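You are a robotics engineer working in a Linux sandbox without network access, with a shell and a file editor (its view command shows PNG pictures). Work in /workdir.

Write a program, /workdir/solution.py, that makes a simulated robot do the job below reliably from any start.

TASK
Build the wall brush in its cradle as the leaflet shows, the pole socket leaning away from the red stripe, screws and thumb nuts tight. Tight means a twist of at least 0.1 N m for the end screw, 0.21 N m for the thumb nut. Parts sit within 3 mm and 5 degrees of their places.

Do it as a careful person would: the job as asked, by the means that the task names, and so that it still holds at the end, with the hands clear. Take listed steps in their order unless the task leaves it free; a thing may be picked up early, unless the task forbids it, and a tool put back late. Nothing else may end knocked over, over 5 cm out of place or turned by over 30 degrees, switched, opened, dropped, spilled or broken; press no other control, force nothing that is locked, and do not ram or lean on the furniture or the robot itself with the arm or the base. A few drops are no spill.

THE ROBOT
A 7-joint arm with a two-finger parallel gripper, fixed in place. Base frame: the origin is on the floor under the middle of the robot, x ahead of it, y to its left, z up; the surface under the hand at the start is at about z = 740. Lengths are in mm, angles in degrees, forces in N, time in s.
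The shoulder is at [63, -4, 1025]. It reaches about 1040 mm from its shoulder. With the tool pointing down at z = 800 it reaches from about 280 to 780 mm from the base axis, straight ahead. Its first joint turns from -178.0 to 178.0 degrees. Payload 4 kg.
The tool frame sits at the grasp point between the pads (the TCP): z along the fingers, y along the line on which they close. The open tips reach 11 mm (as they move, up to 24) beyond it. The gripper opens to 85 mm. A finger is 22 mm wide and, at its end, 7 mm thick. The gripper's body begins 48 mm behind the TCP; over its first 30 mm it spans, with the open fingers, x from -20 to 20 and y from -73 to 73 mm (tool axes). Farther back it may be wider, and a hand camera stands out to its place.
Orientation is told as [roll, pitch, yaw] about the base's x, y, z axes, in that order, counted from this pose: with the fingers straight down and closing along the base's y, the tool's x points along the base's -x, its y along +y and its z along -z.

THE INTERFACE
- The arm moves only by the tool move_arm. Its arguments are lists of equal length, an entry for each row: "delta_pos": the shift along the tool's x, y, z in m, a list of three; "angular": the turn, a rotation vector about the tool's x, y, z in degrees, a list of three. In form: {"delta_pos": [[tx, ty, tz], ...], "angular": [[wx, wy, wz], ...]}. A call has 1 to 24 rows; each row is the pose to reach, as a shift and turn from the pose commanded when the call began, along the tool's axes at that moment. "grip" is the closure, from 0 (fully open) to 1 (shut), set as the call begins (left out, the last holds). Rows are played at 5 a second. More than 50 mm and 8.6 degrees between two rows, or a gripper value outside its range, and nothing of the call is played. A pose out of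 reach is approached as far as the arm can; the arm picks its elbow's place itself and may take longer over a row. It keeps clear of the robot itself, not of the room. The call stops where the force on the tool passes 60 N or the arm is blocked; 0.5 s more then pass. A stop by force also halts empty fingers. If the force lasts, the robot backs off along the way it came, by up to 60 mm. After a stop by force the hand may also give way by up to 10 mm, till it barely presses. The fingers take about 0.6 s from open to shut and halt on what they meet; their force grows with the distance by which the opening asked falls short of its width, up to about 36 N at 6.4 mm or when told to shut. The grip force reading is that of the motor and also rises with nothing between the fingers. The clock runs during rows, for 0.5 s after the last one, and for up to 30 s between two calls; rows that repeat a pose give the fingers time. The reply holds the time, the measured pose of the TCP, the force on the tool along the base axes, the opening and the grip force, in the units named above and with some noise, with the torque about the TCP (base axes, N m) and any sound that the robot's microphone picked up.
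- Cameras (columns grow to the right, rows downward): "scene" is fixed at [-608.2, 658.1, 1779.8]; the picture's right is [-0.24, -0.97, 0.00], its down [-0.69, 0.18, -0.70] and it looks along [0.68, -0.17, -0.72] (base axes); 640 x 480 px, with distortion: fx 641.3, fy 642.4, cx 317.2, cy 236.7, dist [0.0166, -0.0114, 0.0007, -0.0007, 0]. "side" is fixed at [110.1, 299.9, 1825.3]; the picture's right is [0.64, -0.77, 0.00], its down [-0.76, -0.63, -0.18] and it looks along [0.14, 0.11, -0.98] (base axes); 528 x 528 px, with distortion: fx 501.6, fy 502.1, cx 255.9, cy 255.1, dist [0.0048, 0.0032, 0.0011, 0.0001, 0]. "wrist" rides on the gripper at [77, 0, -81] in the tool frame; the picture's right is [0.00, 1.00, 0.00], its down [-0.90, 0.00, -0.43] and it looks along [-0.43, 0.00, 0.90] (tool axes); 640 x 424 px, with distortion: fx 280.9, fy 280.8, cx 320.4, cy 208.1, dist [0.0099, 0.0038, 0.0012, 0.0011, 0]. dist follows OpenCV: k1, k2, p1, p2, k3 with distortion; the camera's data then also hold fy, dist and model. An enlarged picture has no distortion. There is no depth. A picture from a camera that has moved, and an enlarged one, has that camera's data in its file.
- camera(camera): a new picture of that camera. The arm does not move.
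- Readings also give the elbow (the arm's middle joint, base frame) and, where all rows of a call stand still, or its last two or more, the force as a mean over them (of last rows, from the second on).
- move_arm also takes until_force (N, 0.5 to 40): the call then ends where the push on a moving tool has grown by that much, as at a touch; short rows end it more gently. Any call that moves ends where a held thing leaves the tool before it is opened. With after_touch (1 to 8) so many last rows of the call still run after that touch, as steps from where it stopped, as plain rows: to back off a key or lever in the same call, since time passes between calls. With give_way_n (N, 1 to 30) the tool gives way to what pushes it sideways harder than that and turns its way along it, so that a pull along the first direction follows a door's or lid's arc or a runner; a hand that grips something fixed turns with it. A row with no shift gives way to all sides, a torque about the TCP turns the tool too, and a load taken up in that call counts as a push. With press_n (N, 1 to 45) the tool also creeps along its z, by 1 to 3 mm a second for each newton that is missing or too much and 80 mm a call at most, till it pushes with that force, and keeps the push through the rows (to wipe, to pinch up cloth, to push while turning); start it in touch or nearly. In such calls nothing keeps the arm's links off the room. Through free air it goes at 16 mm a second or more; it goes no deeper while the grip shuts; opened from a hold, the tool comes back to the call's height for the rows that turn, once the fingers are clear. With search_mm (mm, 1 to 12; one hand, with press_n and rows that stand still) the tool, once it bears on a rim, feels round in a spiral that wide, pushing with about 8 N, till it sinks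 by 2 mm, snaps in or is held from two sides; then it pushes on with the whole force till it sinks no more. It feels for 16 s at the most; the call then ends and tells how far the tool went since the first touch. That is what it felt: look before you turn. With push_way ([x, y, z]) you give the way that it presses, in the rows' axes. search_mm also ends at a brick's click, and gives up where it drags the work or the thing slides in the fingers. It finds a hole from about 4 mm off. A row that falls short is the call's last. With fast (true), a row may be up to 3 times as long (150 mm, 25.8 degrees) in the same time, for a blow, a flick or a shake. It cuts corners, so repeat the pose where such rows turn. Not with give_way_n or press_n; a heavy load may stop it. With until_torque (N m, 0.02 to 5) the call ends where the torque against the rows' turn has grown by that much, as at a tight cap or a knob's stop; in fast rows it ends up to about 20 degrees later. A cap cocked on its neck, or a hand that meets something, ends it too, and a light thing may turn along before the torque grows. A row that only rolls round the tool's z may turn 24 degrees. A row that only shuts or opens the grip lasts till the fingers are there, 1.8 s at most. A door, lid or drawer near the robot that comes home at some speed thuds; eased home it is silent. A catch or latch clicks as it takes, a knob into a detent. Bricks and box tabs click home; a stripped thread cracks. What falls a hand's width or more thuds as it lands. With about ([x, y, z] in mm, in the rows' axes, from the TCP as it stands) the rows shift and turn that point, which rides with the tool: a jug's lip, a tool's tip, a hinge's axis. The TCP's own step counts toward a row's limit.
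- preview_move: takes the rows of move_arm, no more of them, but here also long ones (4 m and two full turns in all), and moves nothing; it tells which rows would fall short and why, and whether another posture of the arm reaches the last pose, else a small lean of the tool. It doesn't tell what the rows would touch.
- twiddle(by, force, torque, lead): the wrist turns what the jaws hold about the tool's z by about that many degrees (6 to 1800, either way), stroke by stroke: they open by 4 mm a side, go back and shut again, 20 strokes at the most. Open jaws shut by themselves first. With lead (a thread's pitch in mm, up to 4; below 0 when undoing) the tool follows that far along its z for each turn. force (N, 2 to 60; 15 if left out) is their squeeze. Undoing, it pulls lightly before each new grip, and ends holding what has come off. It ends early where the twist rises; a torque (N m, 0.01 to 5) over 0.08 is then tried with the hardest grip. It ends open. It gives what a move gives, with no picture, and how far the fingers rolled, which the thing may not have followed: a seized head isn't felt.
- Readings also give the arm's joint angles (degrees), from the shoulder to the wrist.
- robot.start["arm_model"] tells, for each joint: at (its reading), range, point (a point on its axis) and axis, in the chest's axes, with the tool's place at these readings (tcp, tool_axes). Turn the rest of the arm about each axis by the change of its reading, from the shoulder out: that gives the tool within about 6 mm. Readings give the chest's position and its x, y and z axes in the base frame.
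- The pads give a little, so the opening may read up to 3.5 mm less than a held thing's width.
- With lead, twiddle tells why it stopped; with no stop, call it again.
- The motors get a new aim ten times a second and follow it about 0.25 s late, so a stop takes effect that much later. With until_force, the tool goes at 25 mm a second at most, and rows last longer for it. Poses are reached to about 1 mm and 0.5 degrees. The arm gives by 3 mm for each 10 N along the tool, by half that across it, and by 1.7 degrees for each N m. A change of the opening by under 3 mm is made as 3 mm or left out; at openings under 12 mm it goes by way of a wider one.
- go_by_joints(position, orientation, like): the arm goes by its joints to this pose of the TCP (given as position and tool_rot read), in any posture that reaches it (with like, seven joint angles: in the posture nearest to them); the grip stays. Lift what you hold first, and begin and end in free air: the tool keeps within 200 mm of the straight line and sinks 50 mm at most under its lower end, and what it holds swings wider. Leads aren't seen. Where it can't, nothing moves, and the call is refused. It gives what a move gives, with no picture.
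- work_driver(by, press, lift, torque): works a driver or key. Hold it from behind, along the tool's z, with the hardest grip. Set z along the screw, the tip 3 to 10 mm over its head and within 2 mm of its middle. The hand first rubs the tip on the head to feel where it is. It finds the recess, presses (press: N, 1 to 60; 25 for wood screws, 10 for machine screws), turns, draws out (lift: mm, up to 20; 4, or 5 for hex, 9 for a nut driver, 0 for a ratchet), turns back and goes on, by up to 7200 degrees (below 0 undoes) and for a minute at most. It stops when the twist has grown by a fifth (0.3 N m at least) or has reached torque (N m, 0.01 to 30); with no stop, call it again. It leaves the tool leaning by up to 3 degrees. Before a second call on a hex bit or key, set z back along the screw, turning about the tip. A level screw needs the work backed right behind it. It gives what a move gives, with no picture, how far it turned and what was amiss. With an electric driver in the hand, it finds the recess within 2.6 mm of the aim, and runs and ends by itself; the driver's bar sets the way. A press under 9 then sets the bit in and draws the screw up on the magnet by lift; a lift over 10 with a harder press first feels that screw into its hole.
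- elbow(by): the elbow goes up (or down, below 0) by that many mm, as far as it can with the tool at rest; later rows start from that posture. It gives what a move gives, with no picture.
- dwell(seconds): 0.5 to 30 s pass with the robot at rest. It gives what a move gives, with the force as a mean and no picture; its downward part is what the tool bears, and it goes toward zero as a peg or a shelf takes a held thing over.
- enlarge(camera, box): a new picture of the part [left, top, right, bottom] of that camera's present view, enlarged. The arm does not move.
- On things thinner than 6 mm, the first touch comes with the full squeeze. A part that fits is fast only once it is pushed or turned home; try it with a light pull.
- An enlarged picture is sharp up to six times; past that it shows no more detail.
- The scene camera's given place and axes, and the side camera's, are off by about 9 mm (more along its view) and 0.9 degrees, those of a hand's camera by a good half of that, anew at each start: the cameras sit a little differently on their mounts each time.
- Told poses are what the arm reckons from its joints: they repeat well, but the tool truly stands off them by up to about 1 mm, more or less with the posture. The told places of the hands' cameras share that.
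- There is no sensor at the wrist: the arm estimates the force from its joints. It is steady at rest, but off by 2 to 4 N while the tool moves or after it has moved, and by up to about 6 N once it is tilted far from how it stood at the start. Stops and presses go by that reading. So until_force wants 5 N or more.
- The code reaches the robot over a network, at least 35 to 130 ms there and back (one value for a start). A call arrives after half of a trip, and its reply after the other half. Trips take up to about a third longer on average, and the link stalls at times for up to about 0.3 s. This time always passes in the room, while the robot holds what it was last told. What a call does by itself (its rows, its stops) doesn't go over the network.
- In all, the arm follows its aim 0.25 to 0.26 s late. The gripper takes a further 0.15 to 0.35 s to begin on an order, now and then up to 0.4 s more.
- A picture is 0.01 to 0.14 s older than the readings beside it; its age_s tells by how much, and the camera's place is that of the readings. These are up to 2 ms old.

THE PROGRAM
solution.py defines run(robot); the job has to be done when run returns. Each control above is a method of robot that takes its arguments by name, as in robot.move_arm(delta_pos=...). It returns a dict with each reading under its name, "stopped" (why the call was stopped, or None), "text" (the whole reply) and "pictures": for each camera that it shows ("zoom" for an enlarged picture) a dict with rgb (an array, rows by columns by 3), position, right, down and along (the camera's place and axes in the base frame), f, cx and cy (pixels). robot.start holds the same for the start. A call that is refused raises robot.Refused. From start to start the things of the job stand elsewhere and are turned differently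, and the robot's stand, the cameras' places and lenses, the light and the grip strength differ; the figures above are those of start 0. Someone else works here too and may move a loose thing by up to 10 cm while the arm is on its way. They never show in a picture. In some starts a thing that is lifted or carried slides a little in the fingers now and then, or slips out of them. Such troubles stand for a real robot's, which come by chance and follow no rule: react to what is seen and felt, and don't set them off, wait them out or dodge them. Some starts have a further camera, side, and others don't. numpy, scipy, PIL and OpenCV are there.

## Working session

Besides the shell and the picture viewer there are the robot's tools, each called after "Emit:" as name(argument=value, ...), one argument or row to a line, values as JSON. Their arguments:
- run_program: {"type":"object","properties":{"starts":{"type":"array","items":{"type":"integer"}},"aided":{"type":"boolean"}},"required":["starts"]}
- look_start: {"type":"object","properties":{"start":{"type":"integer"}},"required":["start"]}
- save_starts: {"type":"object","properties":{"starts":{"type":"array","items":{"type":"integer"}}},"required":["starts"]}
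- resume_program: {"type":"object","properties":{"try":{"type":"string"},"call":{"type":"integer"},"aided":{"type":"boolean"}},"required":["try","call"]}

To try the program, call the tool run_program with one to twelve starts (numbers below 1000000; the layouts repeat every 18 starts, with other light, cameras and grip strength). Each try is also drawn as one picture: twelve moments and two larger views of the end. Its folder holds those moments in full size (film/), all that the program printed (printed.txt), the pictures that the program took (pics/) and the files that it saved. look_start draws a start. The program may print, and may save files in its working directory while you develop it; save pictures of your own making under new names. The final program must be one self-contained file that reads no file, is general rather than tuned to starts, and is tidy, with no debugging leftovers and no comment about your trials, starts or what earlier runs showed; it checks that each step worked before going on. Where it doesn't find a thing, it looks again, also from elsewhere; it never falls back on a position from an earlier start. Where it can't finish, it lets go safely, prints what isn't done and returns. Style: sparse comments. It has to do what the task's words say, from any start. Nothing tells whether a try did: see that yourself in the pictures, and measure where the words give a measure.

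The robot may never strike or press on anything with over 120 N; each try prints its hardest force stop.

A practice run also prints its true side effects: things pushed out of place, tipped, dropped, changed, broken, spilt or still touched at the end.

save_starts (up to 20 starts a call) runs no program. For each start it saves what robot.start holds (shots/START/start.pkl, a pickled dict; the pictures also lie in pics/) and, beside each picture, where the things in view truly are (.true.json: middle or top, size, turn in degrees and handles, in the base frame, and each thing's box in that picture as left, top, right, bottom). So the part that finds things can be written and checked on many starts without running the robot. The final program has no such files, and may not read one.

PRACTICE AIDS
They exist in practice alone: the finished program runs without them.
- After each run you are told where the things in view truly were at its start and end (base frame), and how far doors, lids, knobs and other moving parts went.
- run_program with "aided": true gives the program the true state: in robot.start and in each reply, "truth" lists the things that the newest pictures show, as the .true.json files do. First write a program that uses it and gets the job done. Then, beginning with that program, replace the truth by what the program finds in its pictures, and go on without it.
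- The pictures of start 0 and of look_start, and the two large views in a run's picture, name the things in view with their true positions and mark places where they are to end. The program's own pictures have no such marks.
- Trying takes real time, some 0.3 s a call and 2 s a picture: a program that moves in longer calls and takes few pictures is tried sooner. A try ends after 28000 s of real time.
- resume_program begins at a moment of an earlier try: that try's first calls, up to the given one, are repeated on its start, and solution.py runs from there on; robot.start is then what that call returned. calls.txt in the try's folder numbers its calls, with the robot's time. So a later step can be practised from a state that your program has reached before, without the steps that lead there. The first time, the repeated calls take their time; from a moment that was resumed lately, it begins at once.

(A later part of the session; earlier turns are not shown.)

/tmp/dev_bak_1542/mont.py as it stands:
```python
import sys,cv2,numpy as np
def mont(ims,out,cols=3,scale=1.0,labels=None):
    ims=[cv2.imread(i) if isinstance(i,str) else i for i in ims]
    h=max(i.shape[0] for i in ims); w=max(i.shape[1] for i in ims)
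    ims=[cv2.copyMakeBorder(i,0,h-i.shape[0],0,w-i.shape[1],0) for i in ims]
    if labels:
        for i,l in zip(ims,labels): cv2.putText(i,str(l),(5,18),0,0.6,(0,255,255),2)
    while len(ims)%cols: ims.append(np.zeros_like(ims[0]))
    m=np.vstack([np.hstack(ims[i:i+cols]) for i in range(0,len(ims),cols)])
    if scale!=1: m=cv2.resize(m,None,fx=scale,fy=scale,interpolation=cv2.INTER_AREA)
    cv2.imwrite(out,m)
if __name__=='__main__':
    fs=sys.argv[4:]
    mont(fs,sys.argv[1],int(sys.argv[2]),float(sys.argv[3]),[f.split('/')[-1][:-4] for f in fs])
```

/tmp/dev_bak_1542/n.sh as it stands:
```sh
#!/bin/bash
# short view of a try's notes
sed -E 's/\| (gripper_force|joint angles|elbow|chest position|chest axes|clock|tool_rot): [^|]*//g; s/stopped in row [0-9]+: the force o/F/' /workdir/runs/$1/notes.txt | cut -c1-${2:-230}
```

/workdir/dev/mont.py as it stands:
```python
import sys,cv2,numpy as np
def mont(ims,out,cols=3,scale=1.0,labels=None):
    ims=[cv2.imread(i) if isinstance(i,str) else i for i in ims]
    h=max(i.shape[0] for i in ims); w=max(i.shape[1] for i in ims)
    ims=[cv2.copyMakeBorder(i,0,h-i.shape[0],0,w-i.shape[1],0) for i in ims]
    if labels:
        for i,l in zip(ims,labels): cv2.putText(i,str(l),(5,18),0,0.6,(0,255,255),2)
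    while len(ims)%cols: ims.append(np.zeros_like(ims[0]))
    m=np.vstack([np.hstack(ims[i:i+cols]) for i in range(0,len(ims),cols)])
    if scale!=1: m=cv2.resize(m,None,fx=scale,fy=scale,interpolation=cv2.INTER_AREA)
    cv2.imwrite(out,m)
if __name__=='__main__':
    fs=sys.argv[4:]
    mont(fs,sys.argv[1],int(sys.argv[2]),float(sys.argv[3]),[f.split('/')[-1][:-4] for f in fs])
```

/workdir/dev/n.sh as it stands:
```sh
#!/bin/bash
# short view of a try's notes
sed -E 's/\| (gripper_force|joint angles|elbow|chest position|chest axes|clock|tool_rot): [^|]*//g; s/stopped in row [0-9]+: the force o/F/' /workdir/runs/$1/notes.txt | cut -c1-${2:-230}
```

View /tmp/m.png

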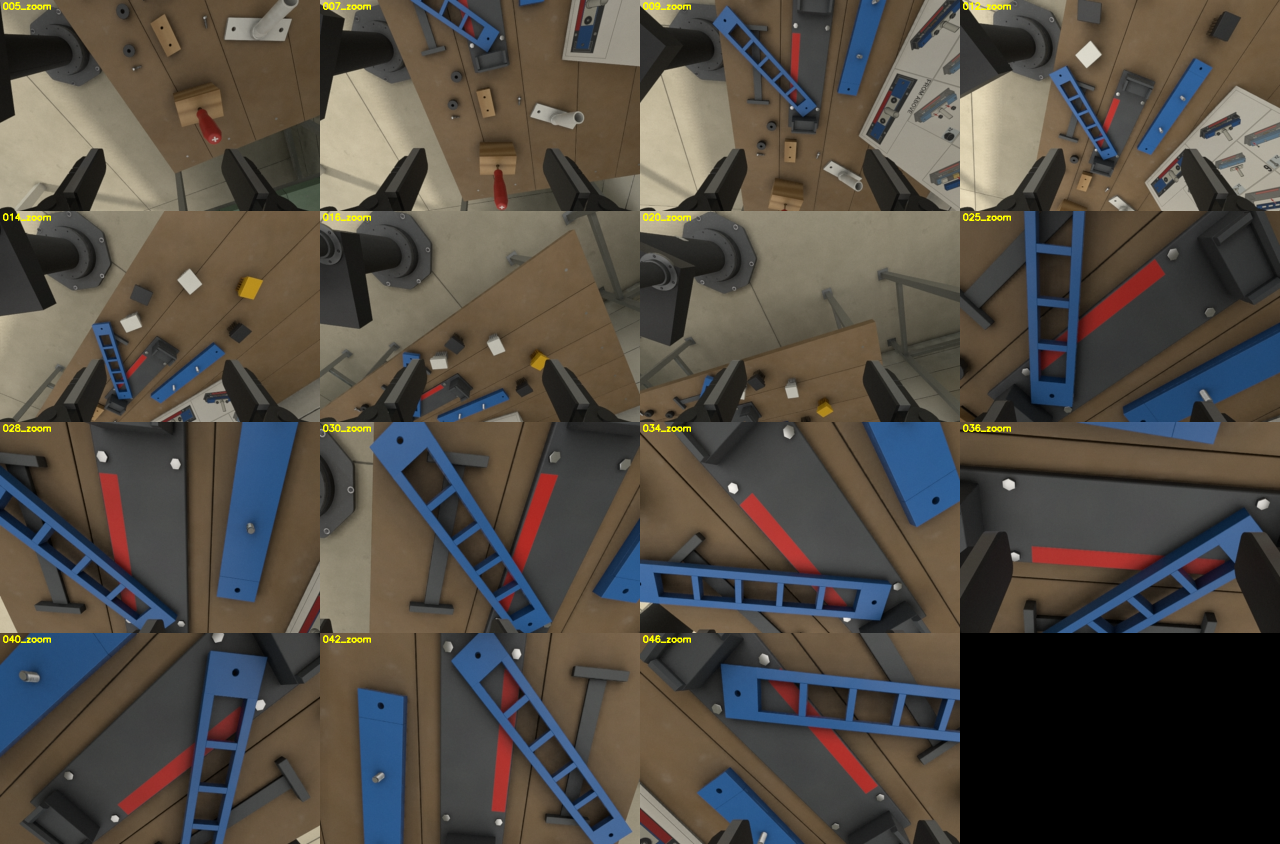

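```bash
cd /workdir; dev/n.sh 023_start49 250 | grep -v "^[0-9]* chart" | awk '/black block at 48/{f=1} f||/plan black/' | head -120 | cut -c1-230
```

```text
93 plan black block (0, 16, array([ 0. ,  0. , 62.4,  0. ,  0. ,  0. ]))
146 plan black block (0, 16, array([ 0. ,  0. , 62.4,  0. ,  0. ,  0. ]))
167 TROUBLE the black block at 48 mm it slipped from the fingers 
170 recognise [(0.89, 0, array([171., 514.])), (0.71, 3, array([169., 515.])), (0.69, 1, array([174., 510.])), (0.58, 2, array([173., 515.]))]
172 recognise [(1.0, 0, array([171., 514.])), (0.91, 3, array([169., 513.])), (0.64, 1, array([175., 516.])), (0.6, 2, array([172., 513.]))]
172 == done recovery 282.60 25
172 plan black block (0, 16, array([ 0. ,  0. , 62.4,  0. ,  0. ,  0. ]))
176 sight black block 0.78 [ 0.3  0.1  0.  -0.  -0.  -0.5] [true [-1.6 -1.1 -0. ] y1 t0]
179 pick black block 36.00 22.00 [ 0.7  1.1 -0.7] [-0.  -0.4 -0.3  0.3 -0.2 -0.2]
181 hold black block 0.81 [ 0.3  0.8  0.4 -0.3 -0.3 -0.5] 0.78 [-2.2  1.2  2.2  0.4  1.1  0.2] [true [-1.3 -2.6 -0.2] y1 t0]
185 hold black block 0.73 [ 0.2 -0.1 -0.1  0.3 -0.1  0.8] 0.70 [-7.6  0.8  6.  -2.4  4.4 -1.8] [true [-2.   1.1 -0.6] y-0 t1]
186 remeasure frame 0.96 [-0.   1.4 -0.   0.   0.   0.1] [true [-0.6 -2.4  0. ] y-0 t0]
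189 TROUBLE the black block at 48 mm the bristles missed the window 
193 hold black block 0.73 [-0.5  0.1  0.4 -0.1  0.2 -0.6] 0.79 [-2.5  0.3  1.9  0.1  1.5 -0.3] [true [-1.2 -0.9 -0.3] y1 t1]
195 lower black block F [-0.6 -0.6  0.4] [-0.2 -0.1  0.7  0.   0.1  0.1]
197 == done recovery 323.90 26
197 plan black block (0, 16, array([ 0. ,  0. , 62.4,  0. ,  0. ,  0. ]))
200 sight black block 0.72 [-0.4  0.2  0.   0.  -0.   1.2] [true [-1.7 -1.2 -0. ] y-0 t0]
204 pick black block 36.00 21.60 [-0.4  1.3 -0.7] [ 0.1 -0.5 -0.5 -0.3  0.2 -0. ]
206 hold black block 0.75 [ 0.4  0.9  0.6 -0.2 -0.3 -0.6] 0.82 [-1.8  0.7  2.3 -0.2  0.9 -0.4] [true [-1.2 -1.4 -0.4] y0 t0]
210 hold black block 0.76 [ 0.3  0.1 -0.1  0.3 -0.2  0.8] 0.74 [-11.8   1.7   9.5  -0.4   6.8  -0.1] [true [-2.5  0.7 -0.2] y-1 t1]
211 remeasure frame 0.89 [-0.  -0.1 -0.   0.  -0.  -0. ] [true [-0.5 -2.3  0. ] y-0 t0]
214 TROUBLE the black block at 48 mm the bristles missed the window 
218 hold black block 0.82 [-1.7  0.  -0.4 -0.   0.6 -0.1] 0.81 [-2.5  1.9 -0.   1.8  1.1  1.3] [true [-0.6 -2.1 -2.7] y0 t0]
220 lower black block F [-0.8 -0.7  0.6] [ 0.5  0.5  2.3  0.1 -0.1 -0.1]
222 == done recovery 360.90 27
222 plan black block (0, 16, array([ 0. ,  0. , 62.4,  0. ,  0. ,  0. ]))
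225 sight black block 0.76 [ 2.2 -0.2  0.  -0.  -0.  -0.3] [true [-1.3 -0.8 -0. ] y0 t0]
228 pick black block 36.00 21.40 [ 1.2 -1.1  1.4] [ 0.2  0.2 -0.3 -0.   0.  -0.2]
230 hold black block 0.78 [-0.3  0.7  0.7 -0.2 -0.1 -0.3] 0.79 [-1.9  1.   2.   0.1  0.8  0. ] [true [-1.1 -1.3 -0.7] y0 t0]
234 hold black block 0.69 [ 0.1  1.4 -0.  -0.3 -0.1 -0.1] 0.75 [-3.9 -2.7  3.1 -5.9  2.2 -5.2] [true [-3.1 -1.2 -1.1] y0 t1]
235 remeasure frame 0.97 [ 0.   0.1 -0.   0.  -0.  -0.2] [true [-0.6 -2.4  0. ] y0 t0]
240 lower black block F [ 1.5 -0.8  0.1] [ 0.8  0.4  1.  -0.3 -0.2 -0.2]
243 remeasure black block 0.93 [ 0.1 -0.7  0.  -0.   0.   0.2] [true [-2.  -0.7  0. ] y0 t0]
243 == done the black block at 48 mm 391.10 28
243 plan white block (0, 16, array([  0. ,   0. ,  62.4,   0. ,   0. , 180. ]))
246 sight white block 1.00 [ 0.7 -1.9 -0.   0.  -0.  -0.2] [true [-1.8  0.   0. ] y-0 t0]
249 pick white block 36.00 21.70 [-0.2  0.2  0.7] [-0.1 -0.7 -0.3 -0.3  0.1  0.2]
251 hold white block 0.92 [-3.  -0.7  0.4  0.2 -0.1 -0.1] 0.78 [-1.9 -0.5  1.2  0.6 -0.7 -0.3] [true [ 0.   1.8 -0.3] y0 t0]
255 hold white block 0.92 [-0.   0.1 -0.   0.1  0.  -0.1] 0.94 [-0.3  0.4 -0.2  0.5  0.2 -0.2] [true [-1.7 -0.2 -0.3] y0 t0]
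256 remeasure frame 1.00 [ 0.8 -0.  -0.   0.   0.   0.3] [true [-2.2 -0.8  0. ] y-0 t0]
262 lower white block F [ 0.1 -0.7  0.8] [ 0.1 -0.1  0.3 -0.1 -0.1  0. ]
265 remeasure white block 1.00 [ 0.5 -0.7  0.   0.  -0.  -0. ] [true [-2.2 -0.9  0. ] y0 t0]
265 == done the white block at 96 mm 424.60 29
265 plan back (0, 16, array([ 0. ,  0. , 22.9,  0. ,  0. ,  0. ]))
272 sight back 1.00 [-0.3 -0.6 -0.   0.  -0.  -0.1] [true [-1.  -1.5  0.5] y0 t0]
275 pick back 49.90 21.60 [-0.2 -1.3  0.4] [ 0.7  0.4  0.  -0.2  0.1 -0.1]
277 hold back 1.00 [-0.   0.7  0.  -0.  -0.1 -0. ] 0.97 [ 0.   0.6  0.  -0.2 -0.1 -0. ] [true [ 0.3 -0.   0.3] y0 t0]
282 hold back 0.98 [-0.   0.  -0.1  0.   0.1 -0. ] 0.98 [-0.   0.  -0.2  0.   0.2 -0. ] [true [-0.3 -1.2 -0.5] y-0 t0]
287 lower back Fn [-0.7  0.   0.2] [ 0.3  0.3  5.5  0.3  0.2 -0.1]
288 stopped stopped in row 2: it sank and bears again, or is held from two sides; the commanded pose is now the measured one
288 feel clock: 468.5 | position: [468.3, 332.2, 814.9] | the tool went since the first touch: [-3.1, 1.4, -5.5] | stopped in row 2: it sank and bears again, or is held from two sides; the commanded pose is now the measured one [-
291 remeasure back 1.00 [-1.2 -0.1 -0.  -0.   0.  -0. ] [true [-2.2 -0.5  0.5] y0 t0]
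294 remeasure back 0.97 [-0.4 -0.4 -0.  -0.   0.   0. ] [true [-1.7 -0.5  0.5] y-0 t0]
294 == done the back 475.30 30
294 plan screw (16, 16, array([ 15. ,  -0. ,  27.1,  31.3,  -0. , 177.3]))
297 sight screw 0.95 [ 0.4 -0.4  0.  -0.  -0.  -4.5] [true [-1.7 -0.2 -1.3] y-180 t82]
302 pick screw 10.70 22.00 [-0.3  0.6 -0.6] [ 0.1  0.3  0.3 -0.2 -0.   0.1]
304 outline 0.81 [-3.4 -0.5  0.2 -0.  -0.5 -2.1] [true [-2.   1.2 -0.5] y113 t81]
309 outline 0.87 [-0.5 -0.  -0.1  0.   0.1 -0.1] [true [-0.6 -0.9  2.7] y158 t1]
312 lower screw F [-0.8  0.3  0.1] [ 3.7 -0.4  0.4  0.3 -0.1  0. ]
313 stopped stopped in row 2: it sank and bears again, or is held from two sides; the commanded pose is now the measured one
313 feel clock: 510.2 | position: [357.5, 439.8, 828.3] | the tool went since the first touch: [-1.5, 0.2, -9.6] | stopped in row 2: it sank and bears again, or is held from two sides; the commanded pose is now the measured one [ 
316 head 0.81 [ 1.1 -0.5 -0.   0.   0.   0. ]
316 == done the screw at -136 mm 513.80 33
316 plan screw (48, 16, array([ 14. ,  -0. ,  26.6,  18.8,  -0. , 179. ]))
321 sight screw 0.90 [ 0.4 -0.8 -0.   0.  -0.   2.7] [true [-1.2 -0.6 -1.3] y-180 t82]
324 pick screw 10.70 22.40 [-0.2 -0.2 -0.7] [-0.3 -0.4 -0.7 -0.1 -0.3 -0.1]
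326 outline 0.47 [ 0.3 -0.8 -0.4 -0.   0.6 -1.4] [true [-4.1 -3.   0.5] y145 t82]
331 outline 0.51 [ 0.6  0.1  0.1 -0.  -0.7  0.4] [true [-1.5 -1.1 -4.3] y173 t2]
334 lower screw None [-2.1 -1.   5.2] [-1.7 -0.5 -0.5  0.2 -0.2  0.3]
337 head 0.79 [ 1.9  0.5 -0.1  0.   0.   0. ]
337 == done the screw at 136 mm 553.20 37
337 plan screwdriver (0, 16, array([  0.,   0., 154.,   0.,   0.,   0.]))
345 sight tool block 0.94 [ 0.1 -1.  -0.  -0.   0.  -0. ] [true [-1.9 -0.8  0. ] y0 t0]
346 standing 0.54 [-3.   0.2  4.2  0.   0.5 -0. ] [true [-1.5 -0.2 -4.1] y0 t1]
349 pick screwdriver 26.70 21.30 [-0.1  0.5  0.3] [-0.2  0.1  0.3 -0.   0.2  0. ]
351 handle 0.82 [-0.8  0.7 -0.6  0.  -0.  -0. ]
352 bit 0.46 [ 1.5  0.5  0.   0.   0.  -0.4] tip [ -1.    1.2 154.3] [true [-2.6 -2.8  0.6] y-0 t1]
357 handle 0.64 [ 2.2 -0.4 -8.  -0.   0.   0. ]
358 bit 0.71 [-1.7 -0.4  0.   0.   0.  -0.5] tip [ -1.6   0.4 162.4] [true [-0.3  1.8  9. ] y0 t1]
359 head 0.75 [ 0.6 -0.4 -0.   0.   0.   0. ]
362 work_driver {'by': 3600, 'press': 10, 'lift': 4, 'torque': 0.25} clock: 660.8 | position: [376.6, 431.2, 962.1] | contact_force: [0.5, 0.8, -2.8] | mean force: [-0.3, 0.18, 0.62] | moment: [-0.06, 0.2, 0.15] | gripper_width: 2
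364 handle 0.60 [-1.8  0.3  5.7  0.  -0.  -0. ]
365 bit 0.67 [ 1.8 -0.3  0.   0.   0.  -2.4] tip [ -1.7   0.5 156.7] [true [-5.8 -1.1  4. ] y-0 t2]
367 driven the bit has found no recess [  5.7   6.6 -10.4] -1.49 [ -1.7   0.5 156.7]
370 handle 0.55 [-1.2 -0.1  3.   0.  -0.  -0. ]
371 bit 0.77 [ 0.6 -0.   0.   0.   0.  -0.5] tip [ -1.    0.4 153.7] [true [ 0.6 -0.9  2.2] y0 t1]
372 head 0.74 [-0.4 -0.6 -0.   0.   0.   0. ]
375 work_driver {'by': 3600, 'press': 10, 'lift': 4, 'torque': 0.25} clock: 726.8 | position: [369.2, 420.9, 964.7] | contact_force: [-0.7, 0.2, 0.5] | moment: [0.03, -0.06, -0.02] | gripper_width: 26.7 | turned: 163.0 | stopped: 
377 handle 0.64 [ 0.6 -0.  -1.5  0.  -0.  -0. ]
378 bit 0.72 [ 0.3  0.6 -0.   0.   0.  -1.7] tip [ -1.9   0.9 155.2] [true [-0.5 -2.9  2.6] y-0 t3]
380 driven the bit has left its recess [-7.9 -0.  -6.4] 2.58 [ -1.9   0.9 155.2]
384 handle 0.58 [-0.8  0.2  2.4  0.  -0.  -0. ]
385 bit 0.65 [ 0.1 -0.1  0.  -0.  -0.   1.2] tip [ -1.1   1.  152.8] [true [-2.  -0.8  0.5] y-0 t2]
386 head 0.75 [0.5 0.5 0.  0.  0.  0. ]
390 work_driver {'by': 3600, 'press': 10, 'lift': 4, 'torque': 0.25} clock: 798.7 | position: [371.6, 424.0, 967.2] | contact_force: [0.1, 0.8, -0.1] | moment: [-0.01, -0.02, -0.18] | gripper_width: 26.7 | turned: 746.0
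391 work_driver {'by': 3600, 'press': 10, 'lift': 4, 'torque': 0.25} clock: 854.5 | position: [371.7, 426.4, 967.9] | contact_force: [-0.3, -0.9, -3.2] | moment: [0.16, -0.2, -0.08] | gripper_width: 26.7 | turned: 220.0
392 work_driver {'by': 3600, 'press': 10, 'lift': 4, 'torque': 0.25} clock: 896.4 | position: [373.1, 425.8, 961.8] | contact_force: [-1.2, 0.2, -0.2] | moment: [0.04, -0.1, -0.11] | gripper_width: 26.7 | turned: 495.0 | stopped: 
394 handle 0.48 [-0.5 -0.1 -3.7 -0.   0.   0. ]
395 bit 0.79 [-0.9 -0.2  0.   0.   0.  -1.7] tip [  0.1   0.7 156.6] [true [-0.4 -0.5  2.4] y0 t3]
397 driven the twist has grown [ -5.3  -1.3 -10.6] -1.69 [  0.1   0.7 156.6]
397 == done tightening the screw at -136 mm 903.00 45
399 handle 0.53 [ 1.9 -0.2 -5.   0.   0.   0. ]
400 bit 0.73 [-0.4  0.   0.   0.   0.  -3.4] tip [ -1.5   0.5 161.6] [true [1.2 1.8 8.4] y0 t1]
401 head 0.79 [ 0.2 -3.1 -0.   0.   0.   0. ]
406 work_driver {'by': 3600, 'press': 10, 'lift': 4, 'torque': 0.25} clock: 975.8 | position: [567.2, 233.0, 968.9] | contact_force: [0.3, -0.3, -1.0] | mean force: [-0.22, -0.01, 2.14] | moment: [0.05, 0.05, 0.12] | gripper_width
408 handle 0.52 [-0.4 -0.   0.6  0.   0.   0. ]
409 bit 0.68 [-0.5 -0.1  0.   0.   0.  -0.3] tip [ -0.7   0.4 161. ] [true [-4.7  0.2  7.4] y-0 t2]
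411 driven the bit has found no recess [ 4.3  1.3 -7.9] 0.97 [ -0.7   0.4 161. ]
414 handle 0.45 [-3.   0.4  4.  -0.  -0.  -0. ]
415 bit 0.65 [ 1.1 -0.3  0.   0.   0.  -1.9] tip [  1.3   0.4 157. ] [true [ 0.7 -2.6  3.2] y0 t1]
416 head 0.78 [-2.7  0.8 -0.1  0.   0.   0. ]
419 work_driver {'by': 3600, 'press': 10, 'lift': 4, 'torque': 0.25} clock: 1044.8 | position: [562.7, 228.7, 962.7] | contact_force: [0.7, 0.2, 0.8] | moment: [0.04, 0.14, 0.11] | gripper_width: 26.7 | turned: 431.0 | stopped: th
421 handle 0.46 [ 3.7 -0.1 -4.5  0.   0.   0. ]
422 bit 0.70 [ 3.   0.2  0.  -0.  -0.   1. ] tip [ -5.5   0.6 161.3] [true [ 4.9 -3.   7.9] y-0 t5]
424 driven the bit has left its recess [-12.1  -2.9  -9.3] -5.36 [ -5.5   0.6 161.3]
429 handle 0.42 [-6.5  0.1  3.1 -0.  -0.  -0. ]
430 bit 0.83 [-1.  -0.2  0.   0.   0.  -1.5] tip [  2.1   0.5 158.6] [true [-2.6  0.   4.9] y0 t2]
431 head 0.74 [4.3 0.8 0.  0.  0.  0. ]
```

```bash
cd /workdir; python3 dev/mont.py /tmp/m.png 3 0.66 runs/023_start49/fit_03{51,57,64,70,99}_handle.jpg runs/023_start49/fit_04{08,14,21,29}_handle.jpg; dev/n.sh 023_start49 200 | awk '$1>=431 && $1<520' | cut -c1-200 | head -50; for s in 37 38 39 42 61 51 52 48; do echo "== $s"; grep -E "^[0-9]+ (bit|driven)" runs/023_start$s/notes.txt | sed -E 's/ bit ([0-9.]+) \[[^]]*\]/ bit \1/' | cut -c1-110; done
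```

```text
431 head 0.74 [4.3 0.8 0.  0.  0.  0. ]
434 work_driver {'by': 3600, 'press': 10, 'lift': 4, 'torque': 0.25} clock: 1120.0 | position: [563.6, 233.5, 969.3] | contact_force: [0.2, -0.6, -2.1] | moment: [0.06, 0.02, -0.12] | gripper_width: 2
435 work_driver {'by': 3600, 'press': 10, 'lift': 4, 'torque': 0.25} clock: 1179.4 | position: [560.5, 229.7, 967.3] | contact_force: [-0.7, -0.2, -1.3] | moment: [0.08, -0.03, -0.14] | gripper_width:
436 work_driver {'by': 3600, 'press': 10, 'lift': 4, 'torque': 0.25} clock: 1233.8 | position: [566.7, 231.0, 961.6] | contact_force: [-0.5, 0.9, 0.7] | moment: [-0.28, -0.08, -0.15] | gripper_width: 
438 handle 0.24 [-10.   -0.4  31.7   0.   -0.    0. ]
439 bit 0.63 [-0.2  2.   0.  -0.  -0.   4.7] tip [ 13.6   2.2 127.3] [true [ -8.8   5.2 -26.8] y0 t8]
439 TROUBLE tightening the screw at 136 mm the screwdriver is not seen in the fingers 
443 handle 0.25 [-10.4  -0.4  33.2   0.   -0.    0. ]
444 bit 0.56 [-5.2  2.2  0.  -0.  -0.   7. ] tip [ 19.    2.5 126.1] [true [  7.6   8.  -28. ] y-0 t5]
444 TROUBLE recovering the screwdriver is not seen in the fingers 
447 handle 0.26 [-10.5  -0.4  33.4   0.   -0.    0. ]
448 bit 0.56 [-5.1  2.   0.  -0.  -0.   9. ] tip [ 19.    2.2 125.9] [true [  7.6   8.8 -28.9] y0 t5]
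448 TROUBLE recovering the screwdriver is not seen in the fingers 
451 handle 0.23 [-10.3  -0.3  33.    0.   -0.    0. ]
452 bit 0.56 [-4.8  3.8  0.   0.   0.  -7.7] tip [ 18.5   4.1 126.3] [true [  8.7   6.8 -27.9] y0 t5]
452 TROUBLE recovering the screwdriver is not seen in the fingers 
455 handle 0.27 [-10.5  -0.4  33.4   0.   -0.    0. ]
456 bit 0.57 [-4.7  3.5 -0.   0.   0.  -8.6] tip [ 18.6   3.8 125.9] [true [  8.9   7.2 -28.1] y0 t5]
456 TROUBLE recovering the screwdriver is not seen in the fingers 
458 sound heard: thud, thud, thud
459 sound heard: thud
459 == done recovery 1262.80 54
459 plan screwdriver (0, 16, array([  0.,   0., 154.,   0.,   0.,   0.]))
462 sight tool block 1.00 [-0.3  0.1 -0.  -0.   0.   0. ] [true [-1.6 -0.7  0. ] y0 t0]
463 standing 0.00 [0. 0. 0. 0. 0. 0.] 
465 recognise []
468 recognise []
491 chart tool block [0.91, 0.48, 0.41, 0.36] 
491 chart fallen screwdriver []
491 chart socket [0.84, 0.46, 0.45, 0.27] [true [-1.4 -1.3  0.3] y0 t0]
491 chart frame rest [0.77, 0.46, 0.46, 0.4] 
491 chart screw block [0.92, 0.52, 0.5, 0.39] 
491 chart thumb nut [0.69, 0.61, 0.15, 0.14, 0.13] [true [-1.5 -1.5  0.5] y0 t0] [true [-0.7 -1.5  0.5] y-0 t0]
491 plan screwdriver (0, 16, array([  0.,   0., 154.,   0.,   0.,   0.]))
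498 sight tool block 0.96 [ 0.2 -1.2 -0.   0.  -0.   0. ] [true [-2.  -0.8  0. ] y0 t0]
499 standing 0.00 [0. 0. 0. 0. 0. 0.] 
501 recognise []
503 recognise []
== 37
312 bit 0.59 tip [  1.5   0.1 154.6] [true [ 0.6 -2.9  1. ] y0 t0]
318 bit 0.71 tip [ -1.4   0.6 163.3] [true [1.  2.4 9.2] y0 t0]
330 bit 0.75 tip [ -0.1   1.  160.8] [true [ 5.  -1.5  6.9] y-0 t1]
332 driven the twist has grown [ -1.7  -0.8 -14.3] -5.42 [ -0.1   1.  160.8]
335 bit 0.80 tip [ -0.3   1.1 161.3] [true [1.9 1.9 7. ] y-0 t0]
347 bit 0.81 tip [  0.1   1.  160.8] [true [3.  1.5 7.2] y-0 t1]
349 driven the twist has grown [  1.1  -2.2 -14.1] -5.13 [  0.1   1.  160.8]
355 bit 0.68 tip [  2.1   0.9 154.3] [true [ 1.  -2.8  0.2] y-0 t1]
== 38
256 bit 0.39 tip [ -1.7  -0.  154.4] [true [-0.6 -1.3 -0.9] y0 t1]
262 bit 0.75 tip [ -3.3  -0.2 158.8] [true [-1.   2.5  3.9] y0 t1]
273 bit 0.73 tip [ -1.9  -0.5 154.3] [true [-1.1  1.1 -0.7] y0 t1]
275 driven the twist has grown [-1.2 -0.2 -7.4] 1.49 [ -1.9  -0.5 154.3]
278 bit 0.77 tip [ -3.8  -0.5 159.9] [true [0.3 2.8 5.1] y-0 t1]
290 bit 0.78 tip [ -2.8  -0.5 157.2] [true [-1.3  2.4  2.6] y0 t1]
292 driven the twist has grown [  4.3  -0.3 -10.1] -1.36 [ -2.8  -0.5 157.2]
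298 bit 0.49 tip [ -2.1  -0.5 154.7] [true [-1.5 -0.2 -0.1] y0 t0]
== 39
273 bit 0.40 tip [  0.7  -0.8 153.7] [true [-0.5 -0.4 -0.1] y0 t1]
279 bit 0.77 tip [ -0.   -0.8 155.7] [true [1.1 2.  2.3] y-0 t0]
291 bit 0.79 tip [  0.4  -0.4 154.9] [true [0.7 1.6 1. ] y-0 t0]
293 driven the twist has grown [-0.1  0.2 -8.8] 0.09 [  0.4  -0.4 154.9]
296 bit 0.83 tip [  0.6  -0.4 154. ] [true [0.8 1.1 0.3] y-0 t1]
305 bit 0.70 tip [  1.   -0.5 153.2] [true [ 0.6  0.7 -0.6] y0 t1]
306 driven the bit has left its recess [ 1.   1.  -2.1] 6.90 [  1.   -0.5 153.2]
309 bit 0.73 tip [  0.8  -0.5 153.7] [true [ 0.9  0.7 -0.4] y-0 t1]
316 bit 0.75 tip [  0.7  -0.4 153.9] [true [ 0.5  0.6 -0. ] y-0 t3]
318 driven the bit has found no recess [-0.4 12.1 -7.7] 1.23 [  0.7  -0.4 153.9]
321 bit 0.78 tip [  0.8  -0.4 153.7] [true [0.8 0.4 0.1] y-0 t0]
328 bit 0.81 tip [  0.1  -0.6 156.2] [true [1.2 0.8 2. ] y0 t2]
329 driven the bit has left its recess [ 0.3  1.4 -5.4] 3.48 [  0.1  -0.6 156.2]
335 bit 0.49 tip [  0.9  -0.4 153.7] [true [ 0.5 -0.1 -0.1] y0 t0]
356 bit 0.41 tip [ -0.2  -0.4 154.1] [true [0.8 0.9 0.1] y0 t0]
361 bit 0.81 tip [ -0.3  -0.4 154.7] [true [0.6 0.8 1.2] y-0 t0]
370 bit 0.75 tip [ -0.3  -0.5 154.3] [true [ 0.8 -0.2  0.5] y0 t1]
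371 driven the bit has found no recess [ 8.6  3.8 -5.1] 1.09 [ -0.3  -0.5 154.3]
374 bit 0.74 tip [ -0.5  -0.4 154.7] [true [1.3 0.5 0.7] y-0 t1]
384 bit 0.80 tip [ -0.3  -0.5 154.3] [true [0.6 0.7 0.4] y0 t2]
386 driven the bit has found no recess [-3.7  7.  -5.3] 0.89 [ -0.3  -0.5 154.3]
389 bit 0.71 tip [ -0.3  -0.4 154.3] [true [0.1 0.3 0.8] y-0 t0]
397 bit 0.73 tip [ -0.1  -0.4 154.2] [true [1.3 0.2 0.1] y-0 t1]
398 driven the twist has grown [-0.5  1.5 -5. ] 1.19 [ -0.1  -0.4 154.2]
402 bit 0.53 tip [ -0.1  -0.4 154.1] [true [ 1.4 -0.2  0.4] y0 t0]
== 42
310 bit 0.61 tip [ -0.9   0.8 154.3] [true [-0.6 -2.1  0.2] y0 t1]
316 bit 0.70 tip [ -1.1   0.4 155. ] [true [-0.5  0.5  0.1] y-0 t0]
326 bit 0.68 tip [ -0.8   0.2 154.7] [true [-0.6 -0.2  0.2] y0 t3]
329 driven the bit has found no recess [ 5.1  1.3 -4.2] 4.69 [ -0.8   0.2 154.7]
332 bit 0.81 tip [ -0.9   0.1 155. ] [true [-0.3 -0.4  0.3] y0 t0]
341 bit 0.70 tip [ -1.    0.2 155.1] [true [-0.7 -0.5  0.7] y0 t1]
343 driven the twist has grown [-0.8  1.7 -7.2] 0.25 [ -1.    0.2 155.1]
346 bit 0.81 tip [ -0.8   0.1 154.8] [true [-0.2 -0.3  0.8] y0 t0]
353 bit 0.81 tip [ -0.9  -0.1 155.2] [true [-0.8 -1.1  1.4] y0 t4]
355 driven the bit has left its recess [ 4.   1.1 -8.7] 0.27 [ -0.9  -0.1 155.2]
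358 bit 0.73 tip [ -0.9  -0.1 155.1] [true [-0.1 -0.9  1. ] y0 t0]
367 bit 0.69 tip [ -0.6  -0.  155.2] [true [-0.1 -1.   0.5] y-0 t3]
368 driven the bit has left its recess [1.1 0.9 1.7] 5.80 [ -0.6  -0.  155.2]
375 bit 0.73 tip [ -0.3   0.  154.2] [true [-1.  -0.2  0.2] y0 t0]
384 bit 0.75 tip [ -1.   -0.2 156.3] [true [ 0.3 -1.1  1.8] y0 t4]
386 driven the bit has left its recess [ 4.5 -4.4 -9.6] -1.08 [ -1.   -0.2 156.3]
391 bit 0.50 tip [ -0.3   0.1 154.3] [true [-0.7 -1.4 -0.4] y-0 t0]
418 bit 0.55 tip [ -0.2   0.8 154.4] [true [-0.2  0.3  0.5] y0 t1]
424 bit 0.79 tip [ -0.1   0.5 154.5] [true [ 0.1 -1.  -0.1] y-0 t2]
433 bit 0.79 tip [  0.1   0.1 154.6] [true [-0.5 -0.7  0.1] y-0 t1]
435 driven the twist has grown [-2.4 -0.6 -7.7] 0.87 [  0.1   0.1 154.6]
440 bit 0.65 tip [  0.    0.2 154.5] [true [-1.2 -1.1  0.8] y-0 t0]
== 61
296 bit 0.55 tip [ -1.6  -0.4 153.3] [true [-1.3 -1.6 -0.2] y0 t1]
302 bit 0.76 tip [ -2.6  -0.7 156.1] [true [-0.1  1.9  2.8] y-0 t1]
311 bit 0.80 tip [ -1.   -1.1 151.5] [true [-0.9 -0.   0.1] y0 t1]
313 driven the bit has left its recess [-3.7 -4.7 -3.9] 4.93 [ -1.   -1.1 151.5]
316 bit 0.78 tip [ -0.9  -1.1 151. ] [true [0.1 0.5 0.2] y-0 t0]
327 bit 0.82 tip [ -1.6  -1.1 151.3] [true [0.7 1.4 1.2] y0 t0]
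329 driven the twist has grown [-2.3  0.9 -8.6] 0.30 [ -1.6  -1.1 151.3]
332 bit 0.83 tip [ -1.6  -1.1 151. ] [true [-0.5  1.3  0.2] y0 t1]
342 bit 0.77 tip [ -1.8  -1.2 150.5] [true [-2.   0.1 -0.3] y-0 t1]
345 driven it turns freely and follows no thread [-1.   1.7 -3.3] 5.62 [ -1.8  -1.2 150.5]
348 bit 0.76 tip [ -1.8  -1.1 150.3] [true [-0.6  0.1  0.3] y-0 t1]
355 bit 0.74 tip [ -1.7  -1.1 150. ] [true [-1.3  0.1 -0.1] y-0 t1]
357 driven the twist has grown [-0.1  2.3 -6.8] 1.62 [ -1.7  -1.1 150. ]
361 bit 0.45 tip [ -1.9  -1.1 150.4] [true [-2.1  0.8  0.3] y-0 t0]
== 51
320 bit 0.41 tip [ -1.4  -0.8 153.7] [true [-0.8 -0.9  0.2] y-0 t1]
326 bit 0.71 tip [  2.   -1.1 154.6] [true [ 0.7 -0.3  1.6] y0 t0]
333 bit 0.72 tip [  2.5  -1.1 153.2] [true [ 0.   0.2 -0.6] y-0 t1]
336 driven the bit has found no recess [-0.5 -1.4  0.1] 8.99 [  2.5  -1.1 153.2]
340 bit 0.76 tip [  2.3  -1.2 153.9] [true [0.6 0.5 0.7] y0 t0]
347 bit 0.49 tip [  2.1  -1.4 153.2] [true [ 1.1  0.7 -0.3] y0 t0]
348 driven it turns freely and follows no thread [ 4.4  9.6 -4. ] 4.90 [  2.1  -1.4 153.2]
356 bit 0.64 tip [  2.6  -1.2 153.1] [true [ 0.7  0.9 -0.1] y-0 t0]
366 bit 0.75 tip [  2.8  -1.1 153.4] [true [0.8 1.1 0.3] y-0 t1]
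368 driven the twist has grown [-1.9  1.3 -7.9] 1.03 [  2.8  -1.1 153.4]
371 bit 0.77 tip [  2.7  -1.1 153.2] [true [0.2 1.6 0.5] y-0 t0]
382 bit 0.73 tip [  2.6  -1.2 154.5] [true [0.1 1.5 1.5] y0 t1]
384 driven the twist has grown [-2.2  0.4 -9. ] 0.01 [  2.6  -1.2 154.5]
390 bit 0.48 tip [  3.2  -1.1 152.8] [true [-0.1  0.9 -0.1] y0 t0]
== 52
259 bit 0.55 tip [  0.6   0.4 154.9] [true [-1.  -1.9  0.6] y0 t1]
266 bit 0.72 tip [  0.3   0.6 156. ] [true [-0.1 -0.9  1.5] y0 t0]
279 bit 0.69 tip [  0.4   0.8 155.1] [true [ 0.7 -1.3  0.2] y0 t0]
280 driven the bit has left its recess [-1.3 -0.1 -3.6] 5.20 [  0.4   0.8 155.1]
283 bit 0.80 tip [  0.5   0.8 154.9] [true [ 0.8 -0.8  0.3] y-0 t1]
290 bit 0.60 tip [  0.1   0.9 155.9] [true [-0.5 -0.6  1.6] y-0 t1]
292 driven the bit has found no recess [-7.5  6.5 -9.3] -1.37 [  0.1   0.9 155.9]
295 bit 0.68 tip [  0.6   1.  154.7] [true [ 0.1 -1.3 -0.2] y-0 t1]
302 bit 0.69 tip [  0.3   0.7 154.9] [true [ 0.2 -1.4  0.8] y0 t0]
304 driven the bit has left its recess [-0.2 -0.7 -4. ] 3.91 [  0.3   0.7 154.9]
310 bit 0.56 tip [  0.4   0.9 154.8] [true [-0.3 -1.5  0.4] y-0 t0]
330 bit 0.46 tip [  0.2   0.5 154.8] [true [-0.1 -0.8  0.8] y0 t0]
339 bit 0.71 tip [ -3.8   0.8 167.9] [true [-0.9  2.9 13.8] y0 t0]
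353 bit 0.64 tip [  0.2   0.9 155.3] [true [-0.9  0.2  1.6] y-0 t1]
355 driven the bit has slid off the head [-5.9 15.6 -8. ] -1.32 [  0.2   0.9 155.3]
358 bit 0.82 tip [  0.2   1.  155.1] [true [ 1.2 -1.4  0.3] y0 t0]
366 bit 0.74 tip [  0.4   1.  154.9] [true [-0.8 -1.5  0.6] y0 t1]
368 driven the bit has found no recess [-4.5 -1.3  1.7] 8.38 [  0.4   1.  154.9]
371 bit 0.71 tip [  0.4   1.  154.6] [true [-0.6 -1.5  1. ] y0 t0]
379 bit 0.70 tip [  0.9   1.  152.2] [true [ 0.4 -1.9 -1.3] y0 t0]
381 driven the twist has grown [-1.5 -1.  -6. ] 2.95 [  0.9   1.  152.2]
384 bit 0.76 tip [ -0.5   1.  156.5] [true [-0.1 -0.5  1.8] y-0 t0]
393 bit 0.70 tip [  0.    1.  155.1] [true [-0.4 -1.   0.9] y-0 t0]
395 driven the twist has grown [ 0.9  0.8 -8.8] 0.17 [  0.    1.  155.1]
404 bit 0.58 tip [  0.2   1.  154.5] [true [ 0.1 -1.5  0.3] y-0 t0]
== 48
273 bit 0.38 tip [ -0.7   1.5 154.2] [true [-0.4 -3.4 -0.1] y0 t1]
279 bit 0.76 tip [ -2.7   1.2 160.8] [true [-0.3  1.9  6.4] y0 t1]
297 bit 0.72 tip [  1.4   0.7 154.1] [true [-0.7 -0.5  1.4] y0 t2]
299 driven the twist has grown [ 0.8 -1.9 -9.3] -0.44 [  1.4   0.7 154.1]
303 bit 0.74 tip [ -0.5   0.6 160.7] [true [1.2 2.2 7.8] y0 t0]
317 bit 0.77 tip [  2.7   0.7 158.1] [true [-0.8  1.2  5.4] y-0 t2]
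319 driven the twist has grown [ -0.5  -2.6 -13. ] -4.12 [  2.7   0.7 158.1]
325 bit 0.46 tip [  4.2   0.7 153. ] [true [-1.6 -2.5  0.2] y-0 t1]
```

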